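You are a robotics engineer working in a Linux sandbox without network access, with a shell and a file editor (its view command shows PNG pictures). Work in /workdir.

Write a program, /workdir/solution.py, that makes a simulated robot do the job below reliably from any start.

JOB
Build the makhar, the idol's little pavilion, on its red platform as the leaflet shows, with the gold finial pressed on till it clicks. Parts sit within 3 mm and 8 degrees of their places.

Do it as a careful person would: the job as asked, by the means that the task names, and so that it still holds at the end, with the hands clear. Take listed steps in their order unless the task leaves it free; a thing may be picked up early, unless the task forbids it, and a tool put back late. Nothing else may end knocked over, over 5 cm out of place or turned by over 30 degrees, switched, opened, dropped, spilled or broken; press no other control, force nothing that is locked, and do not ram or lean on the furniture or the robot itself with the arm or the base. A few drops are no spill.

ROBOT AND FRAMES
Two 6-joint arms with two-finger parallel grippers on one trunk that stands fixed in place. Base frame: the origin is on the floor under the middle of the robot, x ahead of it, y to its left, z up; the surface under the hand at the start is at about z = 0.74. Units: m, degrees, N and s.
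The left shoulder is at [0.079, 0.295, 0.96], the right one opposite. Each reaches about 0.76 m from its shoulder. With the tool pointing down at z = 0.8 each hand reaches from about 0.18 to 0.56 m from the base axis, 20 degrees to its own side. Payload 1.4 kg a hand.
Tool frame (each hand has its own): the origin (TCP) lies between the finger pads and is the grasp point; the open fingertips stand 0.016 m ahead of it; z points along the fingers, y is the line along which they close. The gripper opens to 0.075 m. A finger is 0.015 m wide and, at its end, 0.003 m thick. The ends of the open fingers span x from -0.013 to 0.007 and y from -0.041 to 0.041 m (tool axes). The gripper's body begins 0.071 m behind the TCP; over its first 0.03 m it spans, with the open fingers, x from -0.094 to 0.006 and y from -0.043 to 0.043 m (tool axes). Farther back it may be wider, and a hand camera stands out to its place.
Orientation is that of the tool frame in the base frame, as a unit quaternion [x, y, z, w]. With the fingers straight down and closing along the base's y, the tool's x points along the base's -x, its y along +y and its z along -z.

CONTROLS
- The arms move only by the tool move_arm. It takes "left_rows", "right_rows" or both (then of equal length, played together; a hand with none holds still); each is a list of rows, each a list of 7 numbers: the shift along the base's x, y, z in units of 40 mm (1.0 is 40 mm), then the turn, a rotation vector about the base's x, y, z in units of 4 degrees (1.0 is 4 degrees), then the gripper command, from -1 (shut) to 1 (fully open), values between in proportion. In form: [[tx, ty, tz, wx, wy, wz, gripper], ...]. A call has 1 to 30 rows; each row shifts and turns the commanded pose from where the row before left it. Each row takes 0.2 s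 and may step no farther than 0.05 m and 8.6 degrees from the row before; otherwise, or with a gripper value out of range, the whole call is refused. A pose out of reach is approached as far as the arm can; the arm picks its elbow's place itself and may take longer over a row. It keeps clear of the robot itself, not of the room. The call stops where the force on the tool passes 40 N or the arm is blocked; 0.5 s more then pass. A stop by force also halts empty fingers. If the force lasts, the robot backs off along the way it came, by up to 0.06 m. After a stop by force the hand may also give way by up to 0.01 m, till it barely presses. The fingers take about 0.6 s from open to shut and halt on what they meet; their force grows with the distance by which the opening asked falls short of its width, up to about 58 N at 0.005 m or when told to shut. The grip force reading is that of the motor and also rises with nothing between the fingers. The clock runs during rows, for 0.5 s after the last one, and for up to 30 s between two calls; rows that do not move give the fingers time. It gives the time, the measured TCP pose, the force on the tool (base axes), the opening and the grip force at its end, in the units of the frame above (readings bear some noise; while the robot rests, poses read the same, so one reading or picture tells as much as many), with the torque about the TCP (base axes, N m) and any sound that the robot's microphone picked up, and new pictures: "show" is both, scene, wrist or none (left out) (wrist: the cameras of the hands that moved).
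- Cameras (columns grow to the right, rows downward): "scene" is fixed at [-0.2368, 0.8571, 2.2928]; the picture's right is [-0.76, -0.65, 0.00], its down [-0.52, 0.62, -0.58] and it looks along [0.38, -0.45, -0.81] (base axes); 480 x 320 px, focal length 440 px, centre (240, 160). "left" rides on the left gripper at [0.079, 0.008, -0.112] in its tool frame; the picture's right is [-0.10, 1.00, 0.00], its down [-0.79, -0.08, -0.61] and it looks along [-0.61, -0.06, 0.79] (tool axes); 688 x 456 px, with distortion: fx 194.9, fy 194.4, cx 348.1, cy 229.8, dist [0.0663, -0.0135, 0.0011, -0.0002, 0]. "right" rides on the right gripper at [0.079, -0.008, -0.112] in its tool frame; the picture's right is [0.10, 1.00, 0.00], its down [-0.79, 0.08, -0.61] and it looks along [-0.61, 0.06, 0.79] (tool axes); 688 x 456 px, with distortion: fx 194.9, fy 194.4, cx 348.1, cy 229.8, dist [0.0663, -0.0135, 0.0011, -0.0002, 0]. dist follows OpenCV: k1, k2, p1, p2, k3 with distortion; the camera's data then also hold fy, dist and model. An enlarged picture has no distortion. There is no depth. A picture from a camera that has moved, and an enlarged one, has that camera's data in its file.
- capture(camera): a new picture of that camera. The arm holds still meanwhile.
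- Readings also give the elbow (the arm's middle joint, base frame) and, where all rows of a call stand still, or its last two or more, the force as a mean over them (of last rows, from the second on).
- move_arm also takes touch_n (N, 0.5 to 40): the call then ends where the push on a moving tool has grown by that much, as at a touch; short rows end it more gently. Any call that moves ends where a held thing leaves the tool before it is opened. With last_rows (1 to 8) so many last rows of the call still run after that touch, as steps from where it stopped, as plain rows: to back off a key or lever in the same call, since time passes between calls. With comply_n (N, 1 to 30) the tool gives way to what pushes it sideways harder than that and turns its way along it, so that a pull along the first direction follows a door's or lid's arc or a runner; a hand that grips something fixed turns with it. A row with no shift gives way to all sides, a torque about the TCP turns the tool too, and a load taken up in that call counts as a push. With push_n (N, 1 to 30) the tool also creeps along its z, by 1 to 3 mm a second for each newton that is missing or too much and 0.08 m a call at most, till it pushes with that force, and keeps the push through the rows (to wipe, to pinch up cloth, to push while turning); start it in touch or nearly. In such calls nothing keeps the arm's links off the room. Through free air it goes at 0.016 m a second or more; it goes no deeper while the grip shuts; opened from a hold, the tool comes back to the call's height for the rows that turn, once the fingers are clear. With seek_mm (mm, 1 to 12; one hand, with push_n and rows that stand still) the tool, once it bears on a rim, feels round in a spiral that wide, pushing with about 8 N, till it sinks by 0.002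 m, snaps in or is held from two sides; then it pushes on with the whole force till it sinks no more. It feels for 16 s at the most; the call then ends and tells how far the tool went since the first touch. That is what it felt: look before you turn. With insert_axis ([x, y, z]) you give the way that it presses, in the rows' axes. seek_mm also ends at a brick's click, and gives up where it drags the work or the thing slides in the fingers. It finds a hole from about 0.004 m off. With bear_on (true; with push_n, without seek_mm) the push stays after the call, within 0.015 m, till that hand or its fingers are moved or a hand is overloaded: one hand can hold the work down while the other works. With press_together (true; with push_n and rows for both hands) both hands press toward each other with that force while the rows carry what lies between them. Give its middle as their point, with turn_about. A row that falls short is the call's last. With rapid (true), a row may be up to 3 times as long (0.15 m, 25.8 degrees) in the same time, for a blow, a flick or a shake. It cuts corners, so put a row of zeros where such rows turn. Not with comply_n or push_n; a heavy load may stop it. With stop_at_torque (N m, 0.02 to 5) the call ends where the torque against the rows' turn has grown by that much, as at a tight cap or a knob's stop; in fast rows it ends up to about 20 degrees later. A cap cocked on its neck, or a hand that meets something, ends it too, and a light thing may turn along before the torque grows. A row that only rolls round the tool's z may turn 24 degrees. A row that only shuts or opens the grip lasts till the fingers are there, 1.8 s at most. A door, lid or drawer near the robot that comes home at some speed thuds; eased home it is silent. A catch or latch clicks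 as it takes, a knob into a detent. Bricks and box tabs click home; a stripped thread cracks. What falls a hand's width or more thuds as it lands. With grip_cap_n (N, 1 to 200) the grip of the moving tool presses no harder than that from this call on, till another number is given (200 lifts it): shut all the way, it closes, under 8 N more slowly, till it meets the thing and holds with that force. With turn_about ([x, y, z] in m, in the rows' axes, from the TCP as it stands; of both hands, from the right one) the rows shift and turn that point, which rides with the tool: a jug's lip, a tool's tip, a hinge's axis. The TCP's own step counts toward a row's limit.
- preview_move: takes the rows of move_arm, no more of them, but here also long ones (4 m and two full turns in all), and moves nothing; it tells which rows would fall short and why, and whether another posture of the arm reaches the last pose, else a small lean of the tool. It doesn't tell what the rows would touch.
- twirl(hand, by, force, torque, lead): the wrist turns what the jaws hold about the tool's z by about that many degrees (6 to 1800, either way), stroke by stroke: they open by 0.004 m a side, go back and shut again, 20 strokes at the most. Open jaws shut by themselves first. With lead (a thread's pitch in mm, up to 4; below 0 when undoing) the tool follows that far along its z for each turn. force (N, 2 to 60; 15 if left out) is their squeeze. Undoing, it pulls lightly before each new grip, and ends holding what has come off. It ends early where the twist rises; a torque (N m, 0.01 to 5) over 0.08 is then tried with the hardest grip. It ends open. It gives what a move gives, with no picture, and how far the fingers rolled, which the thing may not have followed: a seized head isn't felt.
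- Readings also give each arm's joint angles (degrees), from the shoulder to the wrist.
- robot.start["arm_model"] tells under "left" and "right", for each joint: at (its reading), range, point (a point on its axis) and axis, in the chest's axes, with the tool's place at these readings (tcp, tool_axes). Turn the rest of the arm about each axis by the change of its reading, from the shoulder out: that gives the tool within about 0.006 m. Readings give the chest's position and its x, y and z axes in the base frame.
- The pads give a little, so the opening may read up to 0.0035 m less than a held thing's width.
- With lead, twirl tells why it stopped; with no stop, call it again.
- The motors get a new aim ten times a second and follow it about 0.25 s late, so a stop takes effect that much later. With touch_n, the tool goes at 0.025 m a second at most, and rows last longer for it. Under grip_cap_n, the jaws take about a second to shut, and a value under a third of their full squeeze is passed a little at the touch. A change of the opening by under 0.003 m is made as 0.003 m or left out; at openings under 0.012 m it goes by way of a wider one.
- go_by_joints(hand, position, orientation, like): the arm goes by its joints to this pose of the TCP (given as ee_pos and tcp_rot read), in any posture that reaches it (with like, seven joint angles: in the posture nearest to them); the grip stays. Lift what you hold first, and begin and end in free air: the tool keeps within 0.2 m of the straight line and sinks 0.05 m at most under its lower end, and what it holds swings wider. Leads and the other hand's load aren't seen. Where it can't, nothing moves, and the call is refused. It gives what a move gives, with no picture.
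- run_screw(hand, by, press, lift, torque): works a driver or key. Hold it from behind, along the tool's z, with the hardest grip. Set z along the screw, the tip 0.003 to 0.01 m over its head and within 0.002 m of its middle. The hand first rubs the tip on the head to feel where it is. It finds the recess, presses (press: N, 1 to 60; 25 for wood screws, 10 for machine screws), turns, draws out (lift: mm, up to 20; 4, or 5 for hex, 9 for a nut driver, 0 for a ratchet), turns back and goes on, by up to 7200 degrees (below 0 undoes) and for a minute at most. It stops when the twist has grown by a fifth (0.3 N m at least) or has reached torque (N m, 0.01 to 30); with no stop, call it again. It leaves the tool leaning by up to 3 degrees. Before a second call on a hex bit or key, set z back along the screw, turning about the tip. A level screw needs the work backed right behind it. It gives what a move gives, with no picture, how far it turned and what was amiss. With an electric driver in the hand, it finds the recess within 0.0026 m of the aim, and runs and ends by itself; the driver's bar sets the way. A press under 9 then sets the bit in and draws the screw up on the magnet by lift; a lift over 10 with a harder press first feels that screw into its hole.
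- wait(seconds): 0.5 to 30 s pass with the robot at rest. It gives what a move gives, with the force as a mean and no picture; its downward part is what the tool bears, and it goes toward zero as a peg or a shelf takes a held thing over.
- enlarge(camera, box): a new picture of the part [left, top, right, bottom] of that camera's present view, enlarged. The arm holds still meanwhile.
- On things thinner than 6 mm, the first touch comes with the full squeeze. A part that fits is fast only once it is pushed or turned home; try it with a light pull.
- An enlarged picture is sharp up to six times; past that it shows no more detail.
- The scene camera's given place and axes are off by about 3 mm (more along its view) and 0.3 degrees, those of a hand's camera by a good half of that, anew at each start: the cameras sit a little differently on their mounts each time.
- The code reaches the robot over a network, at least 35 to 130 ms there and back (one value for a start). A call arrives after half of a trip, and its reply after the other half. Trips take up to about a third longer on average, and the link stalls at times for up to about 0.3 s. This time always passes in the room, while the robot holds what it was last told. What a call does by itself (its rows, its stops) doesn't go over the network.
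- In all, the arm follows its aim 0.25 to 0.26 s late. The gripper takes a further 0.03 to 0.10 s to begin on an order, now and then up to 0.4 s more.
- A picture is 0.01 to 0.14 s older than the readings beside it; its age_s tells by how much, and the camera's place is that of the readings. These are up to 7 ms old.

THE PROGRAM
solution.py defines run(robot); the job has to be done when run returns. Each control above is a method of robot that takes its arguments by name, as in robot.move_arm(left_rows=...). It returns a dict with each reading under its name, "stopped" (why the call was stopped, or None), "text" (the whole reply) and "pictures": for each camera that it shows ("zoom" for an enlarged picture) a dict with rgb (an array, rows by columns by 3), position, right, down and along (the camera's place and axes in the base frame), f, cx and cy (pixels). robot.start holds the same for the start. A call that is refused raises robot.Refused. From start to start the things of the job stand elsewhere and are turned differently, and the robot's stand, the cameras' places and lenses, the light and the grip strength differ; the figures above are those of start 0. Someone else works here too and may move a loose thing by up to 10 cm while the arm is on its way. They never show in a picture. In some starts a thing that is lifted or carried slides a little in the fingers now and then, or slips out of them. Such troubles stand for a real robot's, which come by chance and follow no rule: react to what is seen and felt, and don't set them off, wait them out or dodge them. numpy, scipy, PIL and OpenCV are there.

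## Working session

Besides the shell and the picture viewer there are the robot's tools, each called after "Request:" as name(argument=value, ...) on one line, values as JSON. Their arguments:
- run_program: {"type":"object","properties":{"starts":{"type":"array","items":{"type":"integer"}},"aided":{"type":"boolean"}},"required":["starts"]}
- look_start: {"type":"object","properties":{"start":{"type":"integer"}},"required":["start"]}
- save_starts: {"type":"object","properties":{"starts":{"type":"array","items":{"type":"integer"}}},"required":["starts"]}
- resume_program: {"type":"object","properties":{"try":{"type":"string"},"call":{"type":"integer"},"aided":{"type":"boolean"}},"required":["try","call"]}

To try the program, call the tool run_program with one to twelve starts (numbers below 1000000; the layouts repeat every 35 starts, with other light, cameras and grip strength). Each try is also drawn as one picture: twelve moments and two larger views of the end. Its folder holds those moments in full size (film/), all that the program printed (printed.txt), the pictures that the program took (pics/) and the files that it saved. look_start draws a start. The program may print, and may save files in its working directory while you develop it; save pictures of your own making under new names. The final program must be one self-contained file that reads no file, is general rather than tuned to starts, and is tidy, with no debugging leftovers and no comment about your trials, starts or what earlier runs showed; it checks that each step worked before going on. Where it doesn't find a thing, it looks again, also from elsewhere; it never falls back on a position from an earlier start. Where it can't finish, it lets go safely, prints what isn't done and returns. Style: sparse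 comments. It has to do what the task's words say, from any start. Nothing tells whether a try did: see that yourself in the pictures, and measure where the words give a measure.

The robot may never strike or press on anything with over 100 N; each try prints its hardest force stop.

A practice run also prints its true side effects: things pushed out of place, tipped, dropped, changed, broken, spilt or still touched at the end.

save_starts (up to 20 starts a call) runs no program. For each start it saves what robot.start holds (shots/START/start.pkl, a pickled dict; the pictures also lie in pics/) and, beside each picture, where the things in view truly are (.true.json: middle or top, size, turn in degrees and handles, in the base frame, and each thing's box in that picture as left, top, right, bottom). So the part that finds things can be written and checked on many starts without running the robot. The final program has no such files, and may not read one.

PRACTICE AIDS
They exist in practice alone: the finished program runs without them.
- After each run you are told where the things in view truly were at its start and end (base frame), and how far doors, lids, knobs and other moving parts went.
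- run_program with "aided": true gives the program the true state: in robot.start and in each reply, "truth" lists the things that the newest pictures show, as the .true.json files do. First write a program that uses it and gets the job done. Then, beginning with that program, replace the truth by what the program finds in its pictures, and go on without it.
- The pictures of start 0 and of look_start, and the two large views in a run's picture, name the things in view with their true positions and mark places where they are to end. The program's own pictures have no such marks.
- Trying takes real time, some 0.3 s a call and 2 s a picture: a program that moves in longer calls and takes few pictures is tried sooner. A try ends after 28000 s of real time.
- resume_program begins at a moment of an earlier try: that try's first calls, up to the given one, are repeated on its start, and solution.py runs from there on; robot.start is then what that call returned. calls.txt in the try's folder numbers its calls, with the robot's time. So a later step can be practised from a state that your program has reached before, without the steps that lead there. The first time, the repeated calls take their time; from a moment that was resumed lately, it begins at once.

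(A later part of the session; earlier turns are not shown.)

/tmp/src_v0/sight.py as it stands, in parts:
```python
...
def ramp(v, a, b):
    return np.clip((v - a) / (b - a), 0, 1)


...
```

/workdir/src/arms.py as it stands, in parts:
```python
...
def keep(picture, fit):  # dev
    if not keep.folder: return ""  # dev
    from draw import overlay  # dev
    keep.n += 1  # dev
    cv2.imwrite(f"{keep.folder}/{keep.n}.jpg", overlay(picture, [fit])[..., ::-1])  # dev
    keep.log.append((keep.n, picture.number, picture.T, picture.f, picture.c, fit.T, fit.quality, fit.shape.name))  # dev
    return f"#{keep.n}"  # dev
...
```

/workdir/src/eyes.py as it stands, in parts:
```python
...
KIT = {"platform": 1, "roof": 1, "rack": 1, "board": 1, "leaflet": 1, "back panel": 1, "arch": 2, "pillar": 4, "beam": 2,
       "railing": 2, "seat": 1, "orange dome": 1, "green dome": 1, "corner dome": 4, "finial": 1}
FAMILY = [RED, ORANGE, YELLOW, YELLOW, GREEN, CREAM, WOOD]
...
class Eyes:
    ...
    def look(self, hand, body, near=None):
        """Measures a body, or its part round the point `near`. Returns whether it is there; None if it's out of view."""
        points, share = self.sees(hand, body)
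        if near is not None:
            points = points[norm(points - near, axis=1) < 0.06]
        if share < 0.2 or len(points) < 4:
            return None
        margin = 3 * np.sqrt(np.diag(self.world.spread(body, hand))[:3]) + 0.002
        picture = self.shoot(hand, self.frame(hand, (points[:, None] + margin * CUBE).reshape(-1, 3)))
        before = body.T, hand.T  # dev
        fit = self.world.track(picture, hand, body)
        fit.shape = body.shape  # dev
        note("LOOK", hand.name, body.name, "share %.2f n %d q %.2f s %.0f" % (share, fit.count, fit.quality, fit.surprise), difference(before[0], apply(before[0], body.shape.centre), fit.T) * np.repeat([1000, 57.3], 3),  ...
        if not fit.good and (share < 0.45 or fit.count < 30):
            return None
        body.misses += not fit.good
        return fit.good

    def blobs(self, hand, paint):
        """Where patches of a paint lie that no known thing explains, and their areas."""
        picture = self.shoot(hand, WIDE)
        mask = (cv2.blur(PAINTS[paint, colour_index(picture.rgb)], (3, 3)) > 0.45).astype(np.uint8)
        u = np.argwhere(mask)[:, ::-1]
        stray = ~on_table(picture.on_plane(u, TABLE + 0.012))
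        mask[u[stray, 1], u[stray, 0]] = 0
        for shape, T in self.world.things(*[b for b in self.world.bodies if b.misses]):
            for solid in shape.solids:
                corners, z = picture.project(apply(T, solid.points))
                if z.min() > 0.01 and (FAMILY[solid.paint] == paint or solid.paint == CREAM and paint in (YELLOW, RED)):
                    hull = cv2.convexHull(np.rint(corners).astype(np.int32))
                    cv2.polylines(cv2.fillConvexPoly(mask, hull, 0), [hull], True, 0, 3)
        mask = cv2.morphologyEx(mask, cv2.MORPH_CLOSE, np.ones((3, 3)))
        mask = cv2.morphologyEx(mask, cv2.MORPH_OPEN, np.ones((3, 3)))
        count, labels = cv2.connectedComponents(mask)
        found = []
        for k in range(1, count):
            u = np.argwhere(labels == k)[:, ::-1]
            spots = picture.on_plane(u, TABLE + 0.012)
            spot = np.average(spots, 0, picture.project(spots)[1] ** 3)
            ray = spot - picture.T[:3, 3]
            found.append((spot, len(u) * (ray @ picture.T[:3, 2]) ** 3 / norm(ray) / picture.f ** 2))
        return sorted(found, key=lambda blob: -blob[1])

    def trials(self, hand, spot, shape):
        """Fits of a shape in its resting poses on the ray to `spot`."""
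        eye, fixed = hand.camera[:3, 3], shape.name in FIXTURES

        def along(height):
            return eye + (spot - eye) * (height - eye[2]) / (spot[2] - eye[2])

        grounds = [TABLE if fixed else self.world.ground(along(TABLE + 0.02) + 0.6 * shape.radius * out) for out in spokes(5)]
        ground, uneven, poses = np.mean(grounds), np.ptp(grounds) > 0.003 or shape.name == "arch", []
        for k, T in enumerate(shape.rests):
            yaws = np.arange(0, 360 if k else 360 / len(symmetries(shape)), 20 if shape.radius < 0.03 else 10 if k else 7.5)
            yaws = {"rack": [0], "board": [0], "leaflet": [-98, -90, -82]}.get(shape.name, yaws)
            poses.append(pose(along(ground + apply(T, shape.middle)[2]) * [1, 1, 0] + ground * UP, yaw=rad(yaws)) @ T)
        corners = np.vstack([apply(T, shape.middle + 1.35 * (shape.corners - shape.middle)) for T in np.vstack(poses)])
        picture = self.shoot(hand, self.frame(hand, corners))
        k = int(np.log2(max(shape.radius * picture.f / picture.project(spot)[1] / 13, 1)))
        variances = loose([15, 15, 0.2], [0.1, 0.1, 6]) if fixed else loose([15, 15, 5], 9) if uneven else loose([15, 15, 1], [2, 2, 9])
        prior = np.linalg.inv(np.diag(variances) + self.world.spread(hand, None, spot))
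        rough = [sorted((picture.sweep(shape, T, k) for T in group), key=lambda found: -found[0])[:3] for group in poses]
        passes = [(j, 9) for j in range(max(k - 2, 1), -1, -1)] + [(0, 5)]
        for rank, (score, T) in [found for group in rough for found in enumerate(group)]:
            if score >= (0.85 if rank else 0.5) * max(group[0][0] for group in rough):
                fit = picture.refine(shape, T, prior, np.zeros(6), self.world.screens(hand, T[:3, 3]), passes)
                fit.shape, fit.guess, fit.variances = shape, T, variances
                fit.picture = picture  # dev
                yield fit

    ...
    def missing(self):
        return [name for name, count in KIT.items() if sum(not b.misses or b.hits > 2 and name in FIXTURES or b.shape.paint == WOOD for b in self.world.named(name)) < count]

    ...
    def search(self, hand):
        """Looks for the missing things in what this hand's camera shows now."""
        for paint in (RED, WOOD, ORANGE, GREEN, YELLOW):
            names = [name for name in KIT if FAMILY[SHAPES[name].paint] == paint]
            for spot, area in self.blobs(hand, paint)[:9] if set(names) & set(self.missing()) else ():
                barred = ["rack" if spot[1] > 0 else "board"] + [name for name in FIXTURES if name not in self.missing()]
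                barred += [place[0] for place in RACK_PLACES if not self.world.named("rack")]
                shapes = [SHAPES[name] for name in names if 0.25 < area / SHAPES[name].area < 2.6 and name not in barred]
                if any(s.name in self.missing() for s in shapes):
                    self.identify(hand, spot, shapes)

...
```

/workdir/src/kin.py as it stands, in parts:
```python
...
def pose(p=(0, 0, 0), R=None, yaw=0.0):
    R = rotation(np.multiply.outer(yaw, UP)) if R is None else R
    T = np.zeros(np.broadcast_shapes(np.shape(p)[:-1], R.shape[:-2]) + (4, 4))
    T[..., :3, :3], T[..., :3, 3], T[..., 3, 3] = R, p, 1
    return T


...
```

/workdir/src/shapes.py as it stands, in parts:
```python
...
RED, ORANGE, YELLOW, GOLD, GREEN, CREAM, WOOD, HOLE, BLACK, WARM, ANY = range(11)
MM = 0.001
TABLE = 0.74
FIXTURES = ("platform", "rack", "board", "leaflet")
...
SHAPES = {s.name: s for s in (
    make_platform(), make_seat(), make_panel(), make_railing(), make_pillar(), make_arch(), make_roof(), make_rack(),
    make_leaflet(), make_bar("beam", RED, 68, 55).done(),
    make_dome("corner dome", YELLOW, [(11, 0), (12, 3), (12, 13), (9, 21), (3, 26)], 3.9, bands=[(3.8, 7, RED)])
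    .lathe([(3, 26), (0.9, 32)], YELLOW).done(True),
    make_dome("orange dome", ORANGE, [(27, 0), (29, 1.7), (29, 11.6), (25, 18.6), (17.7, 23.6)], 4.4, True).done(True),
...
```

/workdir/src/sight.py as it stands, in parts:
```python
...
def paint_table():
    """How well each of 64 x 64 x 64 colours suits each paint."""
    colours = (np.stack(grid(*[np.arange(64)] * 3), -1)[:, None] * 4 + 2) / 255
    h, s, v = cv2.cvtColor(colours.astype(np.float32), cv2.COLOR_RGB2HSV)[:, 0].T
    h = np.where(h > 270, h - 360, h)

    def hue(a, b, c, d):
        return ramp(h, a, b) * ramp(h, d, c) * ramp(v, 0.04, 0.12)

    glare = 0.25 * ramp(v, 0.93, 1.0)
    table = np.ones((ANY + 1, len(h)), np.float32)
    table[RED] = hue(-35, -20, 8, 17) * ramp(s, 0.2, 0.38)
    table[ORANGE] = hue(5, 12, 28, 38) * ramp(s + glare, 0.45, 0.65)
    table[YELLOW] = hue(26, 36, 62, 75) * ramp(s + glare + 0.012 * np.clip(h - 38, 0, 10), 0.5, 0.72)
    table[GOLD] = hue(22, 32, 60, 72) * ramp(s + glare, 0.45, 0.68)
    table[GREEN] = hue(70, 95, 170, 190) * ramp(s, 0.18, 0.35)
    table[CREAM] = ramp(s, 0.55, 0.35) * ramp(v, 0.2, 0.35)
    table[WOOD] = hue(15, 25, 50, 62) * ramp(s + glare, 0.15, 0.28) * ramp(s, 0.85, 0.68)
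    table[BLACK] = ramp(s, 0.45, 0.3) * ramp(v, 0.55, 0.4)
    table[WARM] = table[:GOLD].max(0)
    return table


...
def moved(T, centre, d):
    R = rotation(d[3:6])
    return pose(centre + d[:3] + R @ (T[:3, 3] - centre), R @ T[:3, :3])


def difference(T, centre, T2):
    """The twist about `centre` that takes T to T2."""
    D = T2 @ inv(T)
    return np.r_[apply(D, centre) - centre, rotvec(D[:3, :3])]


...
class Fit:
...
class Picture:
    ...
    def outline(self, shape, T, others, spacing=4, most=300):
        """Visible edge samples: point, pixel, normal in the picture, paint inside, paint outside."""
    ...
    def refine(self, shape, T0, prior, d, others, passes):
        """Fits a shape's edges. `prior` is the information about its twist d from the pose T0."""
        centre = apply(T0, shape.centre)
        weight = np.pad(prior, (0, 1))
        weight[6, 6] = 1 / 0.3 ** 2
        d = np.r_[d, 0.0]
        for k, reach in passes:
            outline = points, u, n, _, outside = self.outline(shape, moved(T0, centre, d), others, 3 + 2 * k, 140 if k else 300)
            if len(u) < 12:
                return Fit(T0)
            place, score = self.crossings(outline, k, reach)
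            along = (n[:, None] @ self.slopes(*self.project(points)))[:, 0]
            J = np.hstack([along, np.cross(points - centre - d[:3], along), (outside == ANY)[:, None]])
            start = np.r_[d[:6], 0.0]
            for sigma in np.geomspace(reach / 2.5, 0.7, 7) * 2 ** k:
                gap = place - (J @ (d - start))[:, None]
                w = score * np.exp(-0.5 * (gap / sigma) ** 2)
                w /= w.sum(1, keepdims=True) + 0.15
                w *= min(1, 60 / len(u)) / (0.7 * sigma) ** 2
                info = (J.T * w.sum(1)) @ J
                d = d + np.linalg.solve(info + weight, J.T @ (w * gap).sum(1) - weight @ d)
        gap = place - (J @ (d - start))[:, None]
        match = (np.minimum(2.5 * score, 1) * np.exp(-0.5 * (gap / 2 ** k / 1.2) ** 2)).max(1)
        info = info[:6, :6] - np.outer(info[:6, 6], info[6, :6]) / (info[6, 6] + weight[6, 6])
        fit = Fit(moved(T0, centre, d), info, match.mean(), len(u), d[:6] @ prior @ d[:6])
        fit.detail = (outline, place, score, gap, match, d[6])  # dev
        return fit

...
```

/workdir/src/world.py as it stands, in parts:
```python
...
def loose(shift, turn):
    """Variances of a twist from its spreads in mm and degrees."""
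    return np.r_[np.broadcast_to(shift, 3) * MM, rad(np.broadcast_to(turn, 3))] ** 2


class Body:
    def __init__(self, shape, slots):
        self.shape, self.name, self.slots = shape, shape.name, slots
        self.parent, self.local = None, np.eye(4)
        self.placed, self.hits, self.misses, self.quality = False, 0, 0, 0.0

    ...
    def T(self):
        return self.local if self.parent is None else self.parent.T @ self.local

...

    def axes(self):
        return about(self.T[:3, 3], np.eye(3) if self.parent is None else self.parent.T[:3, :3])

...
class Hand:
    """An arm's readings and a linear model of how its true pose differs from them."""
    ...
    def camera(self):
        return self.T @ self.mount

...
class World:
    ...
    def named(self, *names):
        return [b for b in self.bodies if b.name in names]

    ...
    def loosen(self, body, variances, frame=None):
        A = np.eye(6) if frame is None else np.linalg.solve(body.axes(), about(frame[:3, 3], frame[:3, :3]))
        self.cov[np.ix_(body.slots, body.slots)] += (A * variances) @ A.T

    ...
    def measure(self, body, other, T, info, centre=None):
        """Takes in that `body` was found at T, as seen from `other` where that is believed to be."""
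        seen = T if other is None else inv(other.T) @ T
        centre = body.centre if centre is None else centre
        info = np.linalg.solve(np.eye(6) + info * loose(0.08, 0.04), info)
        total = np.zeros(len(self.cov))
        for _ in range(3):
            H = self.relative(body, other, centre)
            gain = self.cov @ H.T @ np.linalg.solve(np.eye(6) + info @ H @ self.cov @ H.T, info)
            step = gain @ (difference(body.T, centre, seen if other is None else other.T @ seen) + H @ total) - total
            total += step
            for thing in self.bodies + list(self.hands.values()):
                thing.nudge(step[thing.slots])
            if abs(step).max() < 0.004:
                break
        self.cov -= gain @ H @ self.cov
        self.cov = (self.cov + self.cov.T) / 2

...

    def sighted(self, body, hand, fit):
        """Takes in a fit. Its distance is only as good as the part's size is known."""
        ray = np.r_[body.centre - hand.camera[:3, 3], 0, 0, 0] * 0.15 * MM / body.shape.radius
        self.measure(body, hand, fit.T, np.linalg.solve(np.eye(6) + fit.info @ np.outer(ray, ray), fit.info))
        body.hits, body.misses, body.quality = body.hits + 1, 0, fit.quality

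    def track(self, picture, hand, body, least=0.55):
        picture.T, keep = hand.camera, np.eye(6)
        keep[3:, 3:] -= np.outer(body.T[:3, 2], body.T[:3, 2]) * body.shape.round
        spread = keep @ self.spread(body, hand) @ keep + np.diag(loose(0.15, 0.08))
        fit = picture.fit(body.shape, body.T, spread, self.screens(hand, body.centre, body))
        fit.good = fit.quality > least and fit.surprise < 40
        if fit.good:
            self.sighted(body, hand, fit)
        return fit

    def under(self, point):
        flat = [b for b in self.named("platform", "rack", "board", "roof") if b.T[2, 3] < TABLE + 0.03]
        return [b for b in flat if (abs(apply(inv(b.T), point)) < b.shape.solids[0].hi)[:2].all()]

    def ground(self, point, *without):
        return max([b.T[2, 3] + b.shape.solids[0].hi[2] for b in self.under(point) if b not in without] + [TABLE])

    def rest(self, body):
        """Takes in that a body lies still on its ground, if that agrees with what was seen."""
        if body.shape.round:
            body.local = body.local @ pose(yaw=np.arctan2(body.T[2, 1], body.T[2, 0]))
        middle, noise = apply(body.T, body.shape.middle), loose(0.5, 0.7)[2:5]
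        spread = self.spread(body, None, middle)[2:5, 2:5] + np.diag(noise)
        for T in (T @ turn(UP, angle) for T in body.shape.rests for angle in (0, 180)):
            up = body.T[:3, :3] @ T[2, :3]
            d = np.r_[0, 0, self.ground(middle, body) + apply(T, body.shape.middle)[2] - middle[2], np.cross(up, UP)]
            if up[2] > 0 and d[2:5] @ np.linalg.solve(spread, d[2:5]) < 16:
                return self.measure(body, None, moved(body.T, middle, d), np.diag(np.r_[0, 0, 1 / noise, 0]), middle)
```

View /tmp/a.png

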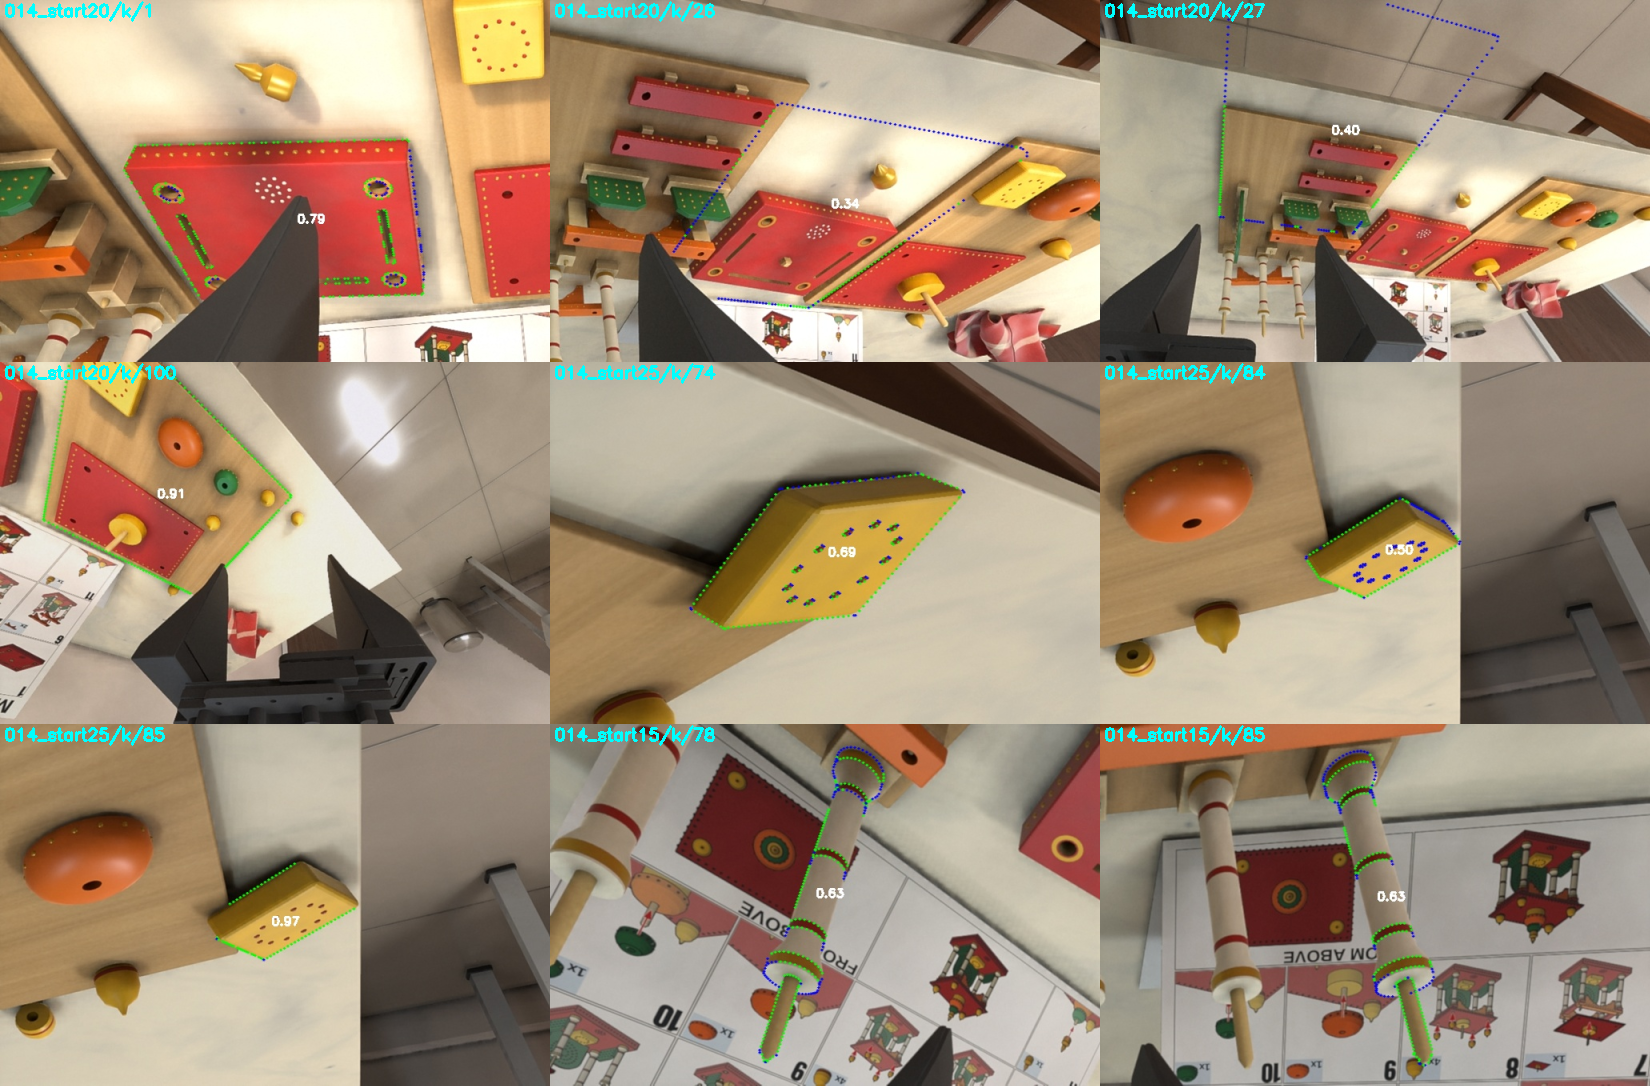

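```bash
cd /workdir; python3 - <<'E'
s=open('src/sight.py').read()
s=s.replace("ramp(s + glare, 0.15, 0.28) * ramp(s, 0.85, 0.68)","ramp(s + s * glare, 0.18, 0.36) * ramp(s, 0.85, 0.68)")
s=s.replace('''        fit = Fit(moved(T0, centre, d), info, match.mean(), len(u), d[:6] @ prior @ d[:6])
''','''        alone = np.linalg.solve(info + 0.3 * prior, (info + prior) @ d[:6])
        fit = Fit(moved(T0, centre, alone), info, match.mean(), len(u), d[:6] @ prior @ d[:6])
''')
open('src/sight.py','w').write(s)
s=open('src/world.py').read()
a=s.index("    def sighted("); b=s.index("    def under(")
s=s[:a]+'''    def sighted(self, body, hand, fit):
        """Takes in a fit. Its distance is only as good as the part's size is known."""
        ray = np.r_[body.centre - hand.camera[:3, 3], 0, 0, 0] * 0.15 * MM / body.shape.radius
        noise = np.outer(ray, ray) + np.diag(body.give(1.2 if body.shape.paint == WOOD else 0.1) * [1, 1, 1, 4, 4, 4])
        info = np.linalg.solve(np.eye(6) + fit.info @ noise, fit.info)
        d = difference(body.T, body.centre, fit.T)
        for amount in (0.4, 0.8, 1.5, 3, 6, 12):
            if d @ np.linalg.solve(np.eye(6) + info @ self.spread(body, hand), info @ d) < 22:
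                break
            self.shake(body, amount)
            self.cov[hand.slots[:6], hand.slots[:6]] += 0.4 * Hand.WANDER * (body.parent is not hand)
            fit.shaken = amount  # dev
        self.measure(body, hand, fit.T, info)
        body.hits, body.misses = body.hits + 1, 0

    def shake(self, body, amount):
        """Allows for a body having moved by about so many mm."""
        self.loosen(body, body.give(amount) * ([1, 1, 0, 0, 0, 1] if body.name in FIXTURES else 1), pose(body.centre))

    def track(self, picture, hand, body):
        """Fits a body where it's believed to be, and farther round if that fails."""
        picture.T, keep, best = hand.camera, np.eye(6), None
        keep[3:, 3:] -= np.outer(body.T[:3, 2], body.T[:3, 2]) * body.shape.round
        spread, screens = self.spread(body, hand), self.screens(hand, body.centre, body)
        for amount, doubt in ((0.3, 0), (2, 0.06), (6, 0.12)):
            fit = picture.fit(body.shape, body.T, keep @ (spread + np.diag(body.give(amount))) @ keep, screens)
            fit.worth = fit.quality - doubt - 0.002 * fit.surprise
            best = fit if best is None or fit.worth > best.worth and fit.count > 0.7 * best.count else best
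            if best.worth > 0.68 or best.count < 30:
                break
        best.good = best.worth > 0.52
        if best.good:
            self.sighted(body, hand, best)
        return best

'''+s[b:]
s=s.replace('''        info = np.linalg.solve(np.eye(6) + info * loose(0.08, 0.04), info)
''','')
s=s.replace('''    def axes(self):''','''    def give(self, amount):
        """Variances of a twist that moves its outer parts by so many mm."""
        return loose(amount, min(deg(amount * MM / self.shape.radius), 10))

    def axes(self):''')
s=s.replace("self.placed, self.hits, self.misses, self.quality = False, 0, 0, 0.0","self.placed, self.hits, self.misses = False, 0, 0")
open('src/world.py','w').write(s)
s=open('src/eyes.py').read()
s=s.replace("[:3]) + 0.002\n","[:3]) + 0.004\n")
s=s.replace('''"" if fit.good else "MISS"''','''getattr(fit, "shaken", "") if fit.good else "MISS"''')
s=s.replace("if not fit.good and (share < 0.45 or fit.count < 30):","if not fit.good and (share < 0.45 or fit.count < 30 or norm(body.centre - picture.T[:3, 3]) > 0.55):")
s=s.replace("(3, 3)) > 0.45)","(3, 3)) > (0.8 if paint == WOOD else 0.45))")
s=s.replace('''        ground, uneven, poses''','''        grounds += [TABLE + 0.012] * 5 * (not fixed and not self.world.named("board" if spot[1] > 0 else "rack"))
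        ground, uneven, poses''')
s=s.replace('''                fit.shape, fit.guess''','''                fit.quality *= fit.count > 0.6 * len(picture.outline(shape, fit.T, [], 3)[0])
                fit.shape, fit.guess''')
s=s.replace('''        for paint in (RED, WOOD, ORANGE, GREEN, YELLOW):
            names = [name for name in KIT if FAMILY[SHAPES[name].paint] == paint]
''','''        for turn_, paint in enumerate((RED, WOOD, RED, ORANGE, GREEN, YELLOW)):
            names = [name for name in KIT if FAMILY[SHAPES[name].paint] == paint and (turn_ or name == "platform")]
''')
s=s.replace("if any(s.name in self.missing() for s in shapes):","if any(s.name in self.missing() for s in shapes) and norm(spot - hand.camera[:3, 3]) < 0.66 + 8 * area:")
open('src/eyes.py','w').write(s)
E
python3 exp/survey_off.py 0 5 6 9 10 12 > /tmp/o1 2>&1 & python3 exp/survey_off.py 15 19 20 25 31 32 > /tmp/o2 2>&1; wait; cat /tmp/o1 /tmp/o2 | grep -v "^   "| sed "s/('leaflet', 0, 0)//" | cut -c1-220
```

```text
0 views 11 calls 105 cpu 7 missing ['corner dome'] extra ['finial'] weak [] err med 0.6 []
5 views 11 calls 141 cpu 11 missing ['leaflet', 'corner dome'] extra ['finial'] weak [] err med 0.4 []
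6 views 11 calls 105 cpu 6 missing ['corner dome'] extra ['finial'] weak [] err med 0.5 [('corner dome', 274), ('corner dome', 277)]
9 views 11 calls 96 cpu 6 missing ['corner dome'] extra ['finial'] weak [] err med 0.4 [('arch', 208)]
10 views 11 calls 104 cpu 6 missing ['corner dome'] extra ['finial'] weak [] err med 0.4 []
12 views 11 calls 111 cpu 8 missing ['leaflet', 'corner dome'] extra ['finial'] weak [] err med 0.6 [('arch', 176), ('corner dome', 164)]
15 views 11 calls 104 cpu 6 missing ['corner dome'] extra ['finial'] weak [] err med 0.5 []
19 views 11 calls 105 cpu 7 missing ['corner dome'] extra ['beam', 'finial'] weak [('beam', 1, 0), ] err med 0.7 []
20 views 11 calls 106 cpu 8 missing ['corner dome'] extra ['finial'] weak [('arch', 1, 0), , ('finial', 1, 1)] err med 0.5 [('arch', 209)]
25 views 11 calls 104 cpu 7 missing ['corner dome'] extra ['finial'] weak [] err med 0.6 []
31 views 11 calls 109 cpu 8 missing ['corner dome'] extra ['finial'] weak [] err med 0.4 [('corner dome', 90), ('corner dome', 77)]
32 views 11 calls 105 cpu 7 missing ['corner dome'] extra ['finial'] weak [] err med 0.5 [('corner dome', 76)]
```

```bash
cd /workdir; for s in 9 12 19 20; do grep -h " arch [ns]\|FORGET\|IDENT.* beam n" /tmp/s$s/out.txt | cut -c1-130 | head -9; echo; done
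```

```text
LOOK left arch share 0.96 n 200 q 0.91 s 58 [49.38  6.83  4.84  0.67 -0.35  0.81] 12 #5
LOOK right arch share 0.56 n 134 q 0.91 s 9 [ 9.35 -9.88 -6.66 -0.59  0.03 -0.87]  #28
LOOK right arch share 0.46 n 143 q 0.91 s 0 [ 1.04  0.4  -0.88  0.04 -0.1  -0.  ]  #29
LOOK left arch share 0.37 n 115 q 0.97 s 1 [ 0.12  0.11 -0.43  0.02  0.42 -0.06]  #48
LOOK left arch share 0.37 n 116 q 0.97 s 0 [-0.01 -0.04 -0.12  0.16  0.21  0.26]  #49
LOOK right arch share 0.54 n 161 q 0.91 s 4 [-0.58 -0.8   0.8  -0.02  0.45  0.01]  #66

LOOK left arch share 0.94 n 133 q 0.69 s 53 [40.14 11.83 11.32  4.86 -0.51  7.11] MISS #5
LOOK left arch share 0.91 n 176 q 0.94 s 0 [ 0.57 -0.19 -0.28 -0.01 -0.32 -0.13]  #6
LOOK right arch share 0.98 n 182 q 0.74 s 35 [31.47  0.59 18.58 -0.81 -2.07 -0.93] 12 #27
LOOK left arch share 0.20 n 28 q 0.97 s 12 [ 17.77   4.29 -15.11   1.46   1.67   2.59] 6 #46
LOOK right arch share 0.61 n 142 q 0.93 s 9 [ 9.12 -6.96 -5.32 -1.05  0.25 -2.46]  #62
LOOK right arch share 0.41 n 141 q 0.93 s 0 [-0.67  0.32  0.38  0.02 -0.17  0.04]  #63
LOOK left arch share 0.39 n 125 q 0.95 s 1 [ 0.38  0.05 -0.15  0.06 -0.24 -0.02]  #72
IDENT right [ 0.8  -0.18] beam n 123 q 0.53 s 7 tilt 5 {'roof': 0.24, 'leaflet': 0.0, 'beam': 0.56} #80
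IDENT left [0.74 0.67] beam n 50 q 0.55 s 5 tilt 84 {'leaflet': 0.0, 'beam': 0.55} #90

LOOK right arch share 0.74 n 158 q 0.94 s 0 [ 0.01  0.26  0.22 -0.1   0.09 -0.15]  #26
LOOK right arch share 0.80 n 162 q 0.90 s 63 [33.35  7.79 -5.78  0.17 21.83  0.79] 12 #27
IDENT right [ 0.76 -0.14] beam n 77 q 0.38 s 3 tilt 3 {'roof': 0.22, 'leaflet': 0.0, 'beam': 0.38} #34
LOOK left arch share 0.96 n 192 q 0.93 s 1 [ 0.34  0.11 -0.28  0.01 -0.47  0.1 ]  #40
LOOK left arch share 0.75 n 101 q 0.83 s 2 [ 0.74 -0.09  0.03 -0.59 -1.05 -0.72]  #41
LOOK right arch share 1.00 n 201 q 0.92 s 0 [-0.24  0.29  0.2   0.03  0.    0.01]  #59
LOOK right arch share 0.87 n 152 q 0.87 s 1 [-0.18  0.28  0.32 -0.14 -0.46 -0.16]  #60
IDENT right [ 0.77 -0.14] beam n 60 q 0.69 s 3 tilt 88 {'leaflet': 0.0, 'beam': 0.69} #71

LOOK left arch share 0.96 n 198 q 0.93 s 0 [-0.28  0.36  0.2   0.11 -0.47  0.1 ]  #5
LOOK left arch share 0.93 n 178 q 0.13 s 5 [-0.62 -3.    0.7  -0.82 -0.58 -0.48] MISS #6
LOOK right arch share 0.93 n 175 q 0.90 s 1 [-0.24 -0.9   0.07 -0.13 -0.1  -0.18]  #29
LOOK right arch share 0.59 n 80 q 0.96 s 51 [-41.76  10.11 -11.45   0.01  -5.05  -0.26] 12 #30
LOOK left arch share 0.57 n 115 q 0.93 s 0 [-0.06  0.15 -0.03  0.03  0.07  0.06]  #47
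```

```bash
cd /workdir && ls src exp tools && wc -l src/*.py
```

```text
exp:
__pycache__
draw.py
fit1.py
fit2.py
fit3.py
fitjaw.py
fitshape.py
lay0.pkl
lay10.pkl
lay12.pkl
lay15.pkl
lay19.pkl
lay20.pkl
lay25.pkl
lay31.pkl
lay32.pkl
lay5.pkl
lay6.pkl
lay9.pkl
m1.py
m2.py
m3.py
old
pnp.py
rect.py
replay1.py
replay2.py
servo1.py
servo2.py
servo3.py
servo4.py
sheet.py
sim2.py
simple.py
survey_off.py
tourlib.py

src:
__pycache__
arms.py
eyes.py
kin.py
reach.py
shapes.py
sight.py
world.py

tools:
mont.py
show.py
top0.py
  145 src/arms.py
  216 src/eyes.py
  104 src/kin.py
  291 src/reach.py
  287 src/shapes.py
  241 src/sight.py
  264 src/world.py
 1548 total
```

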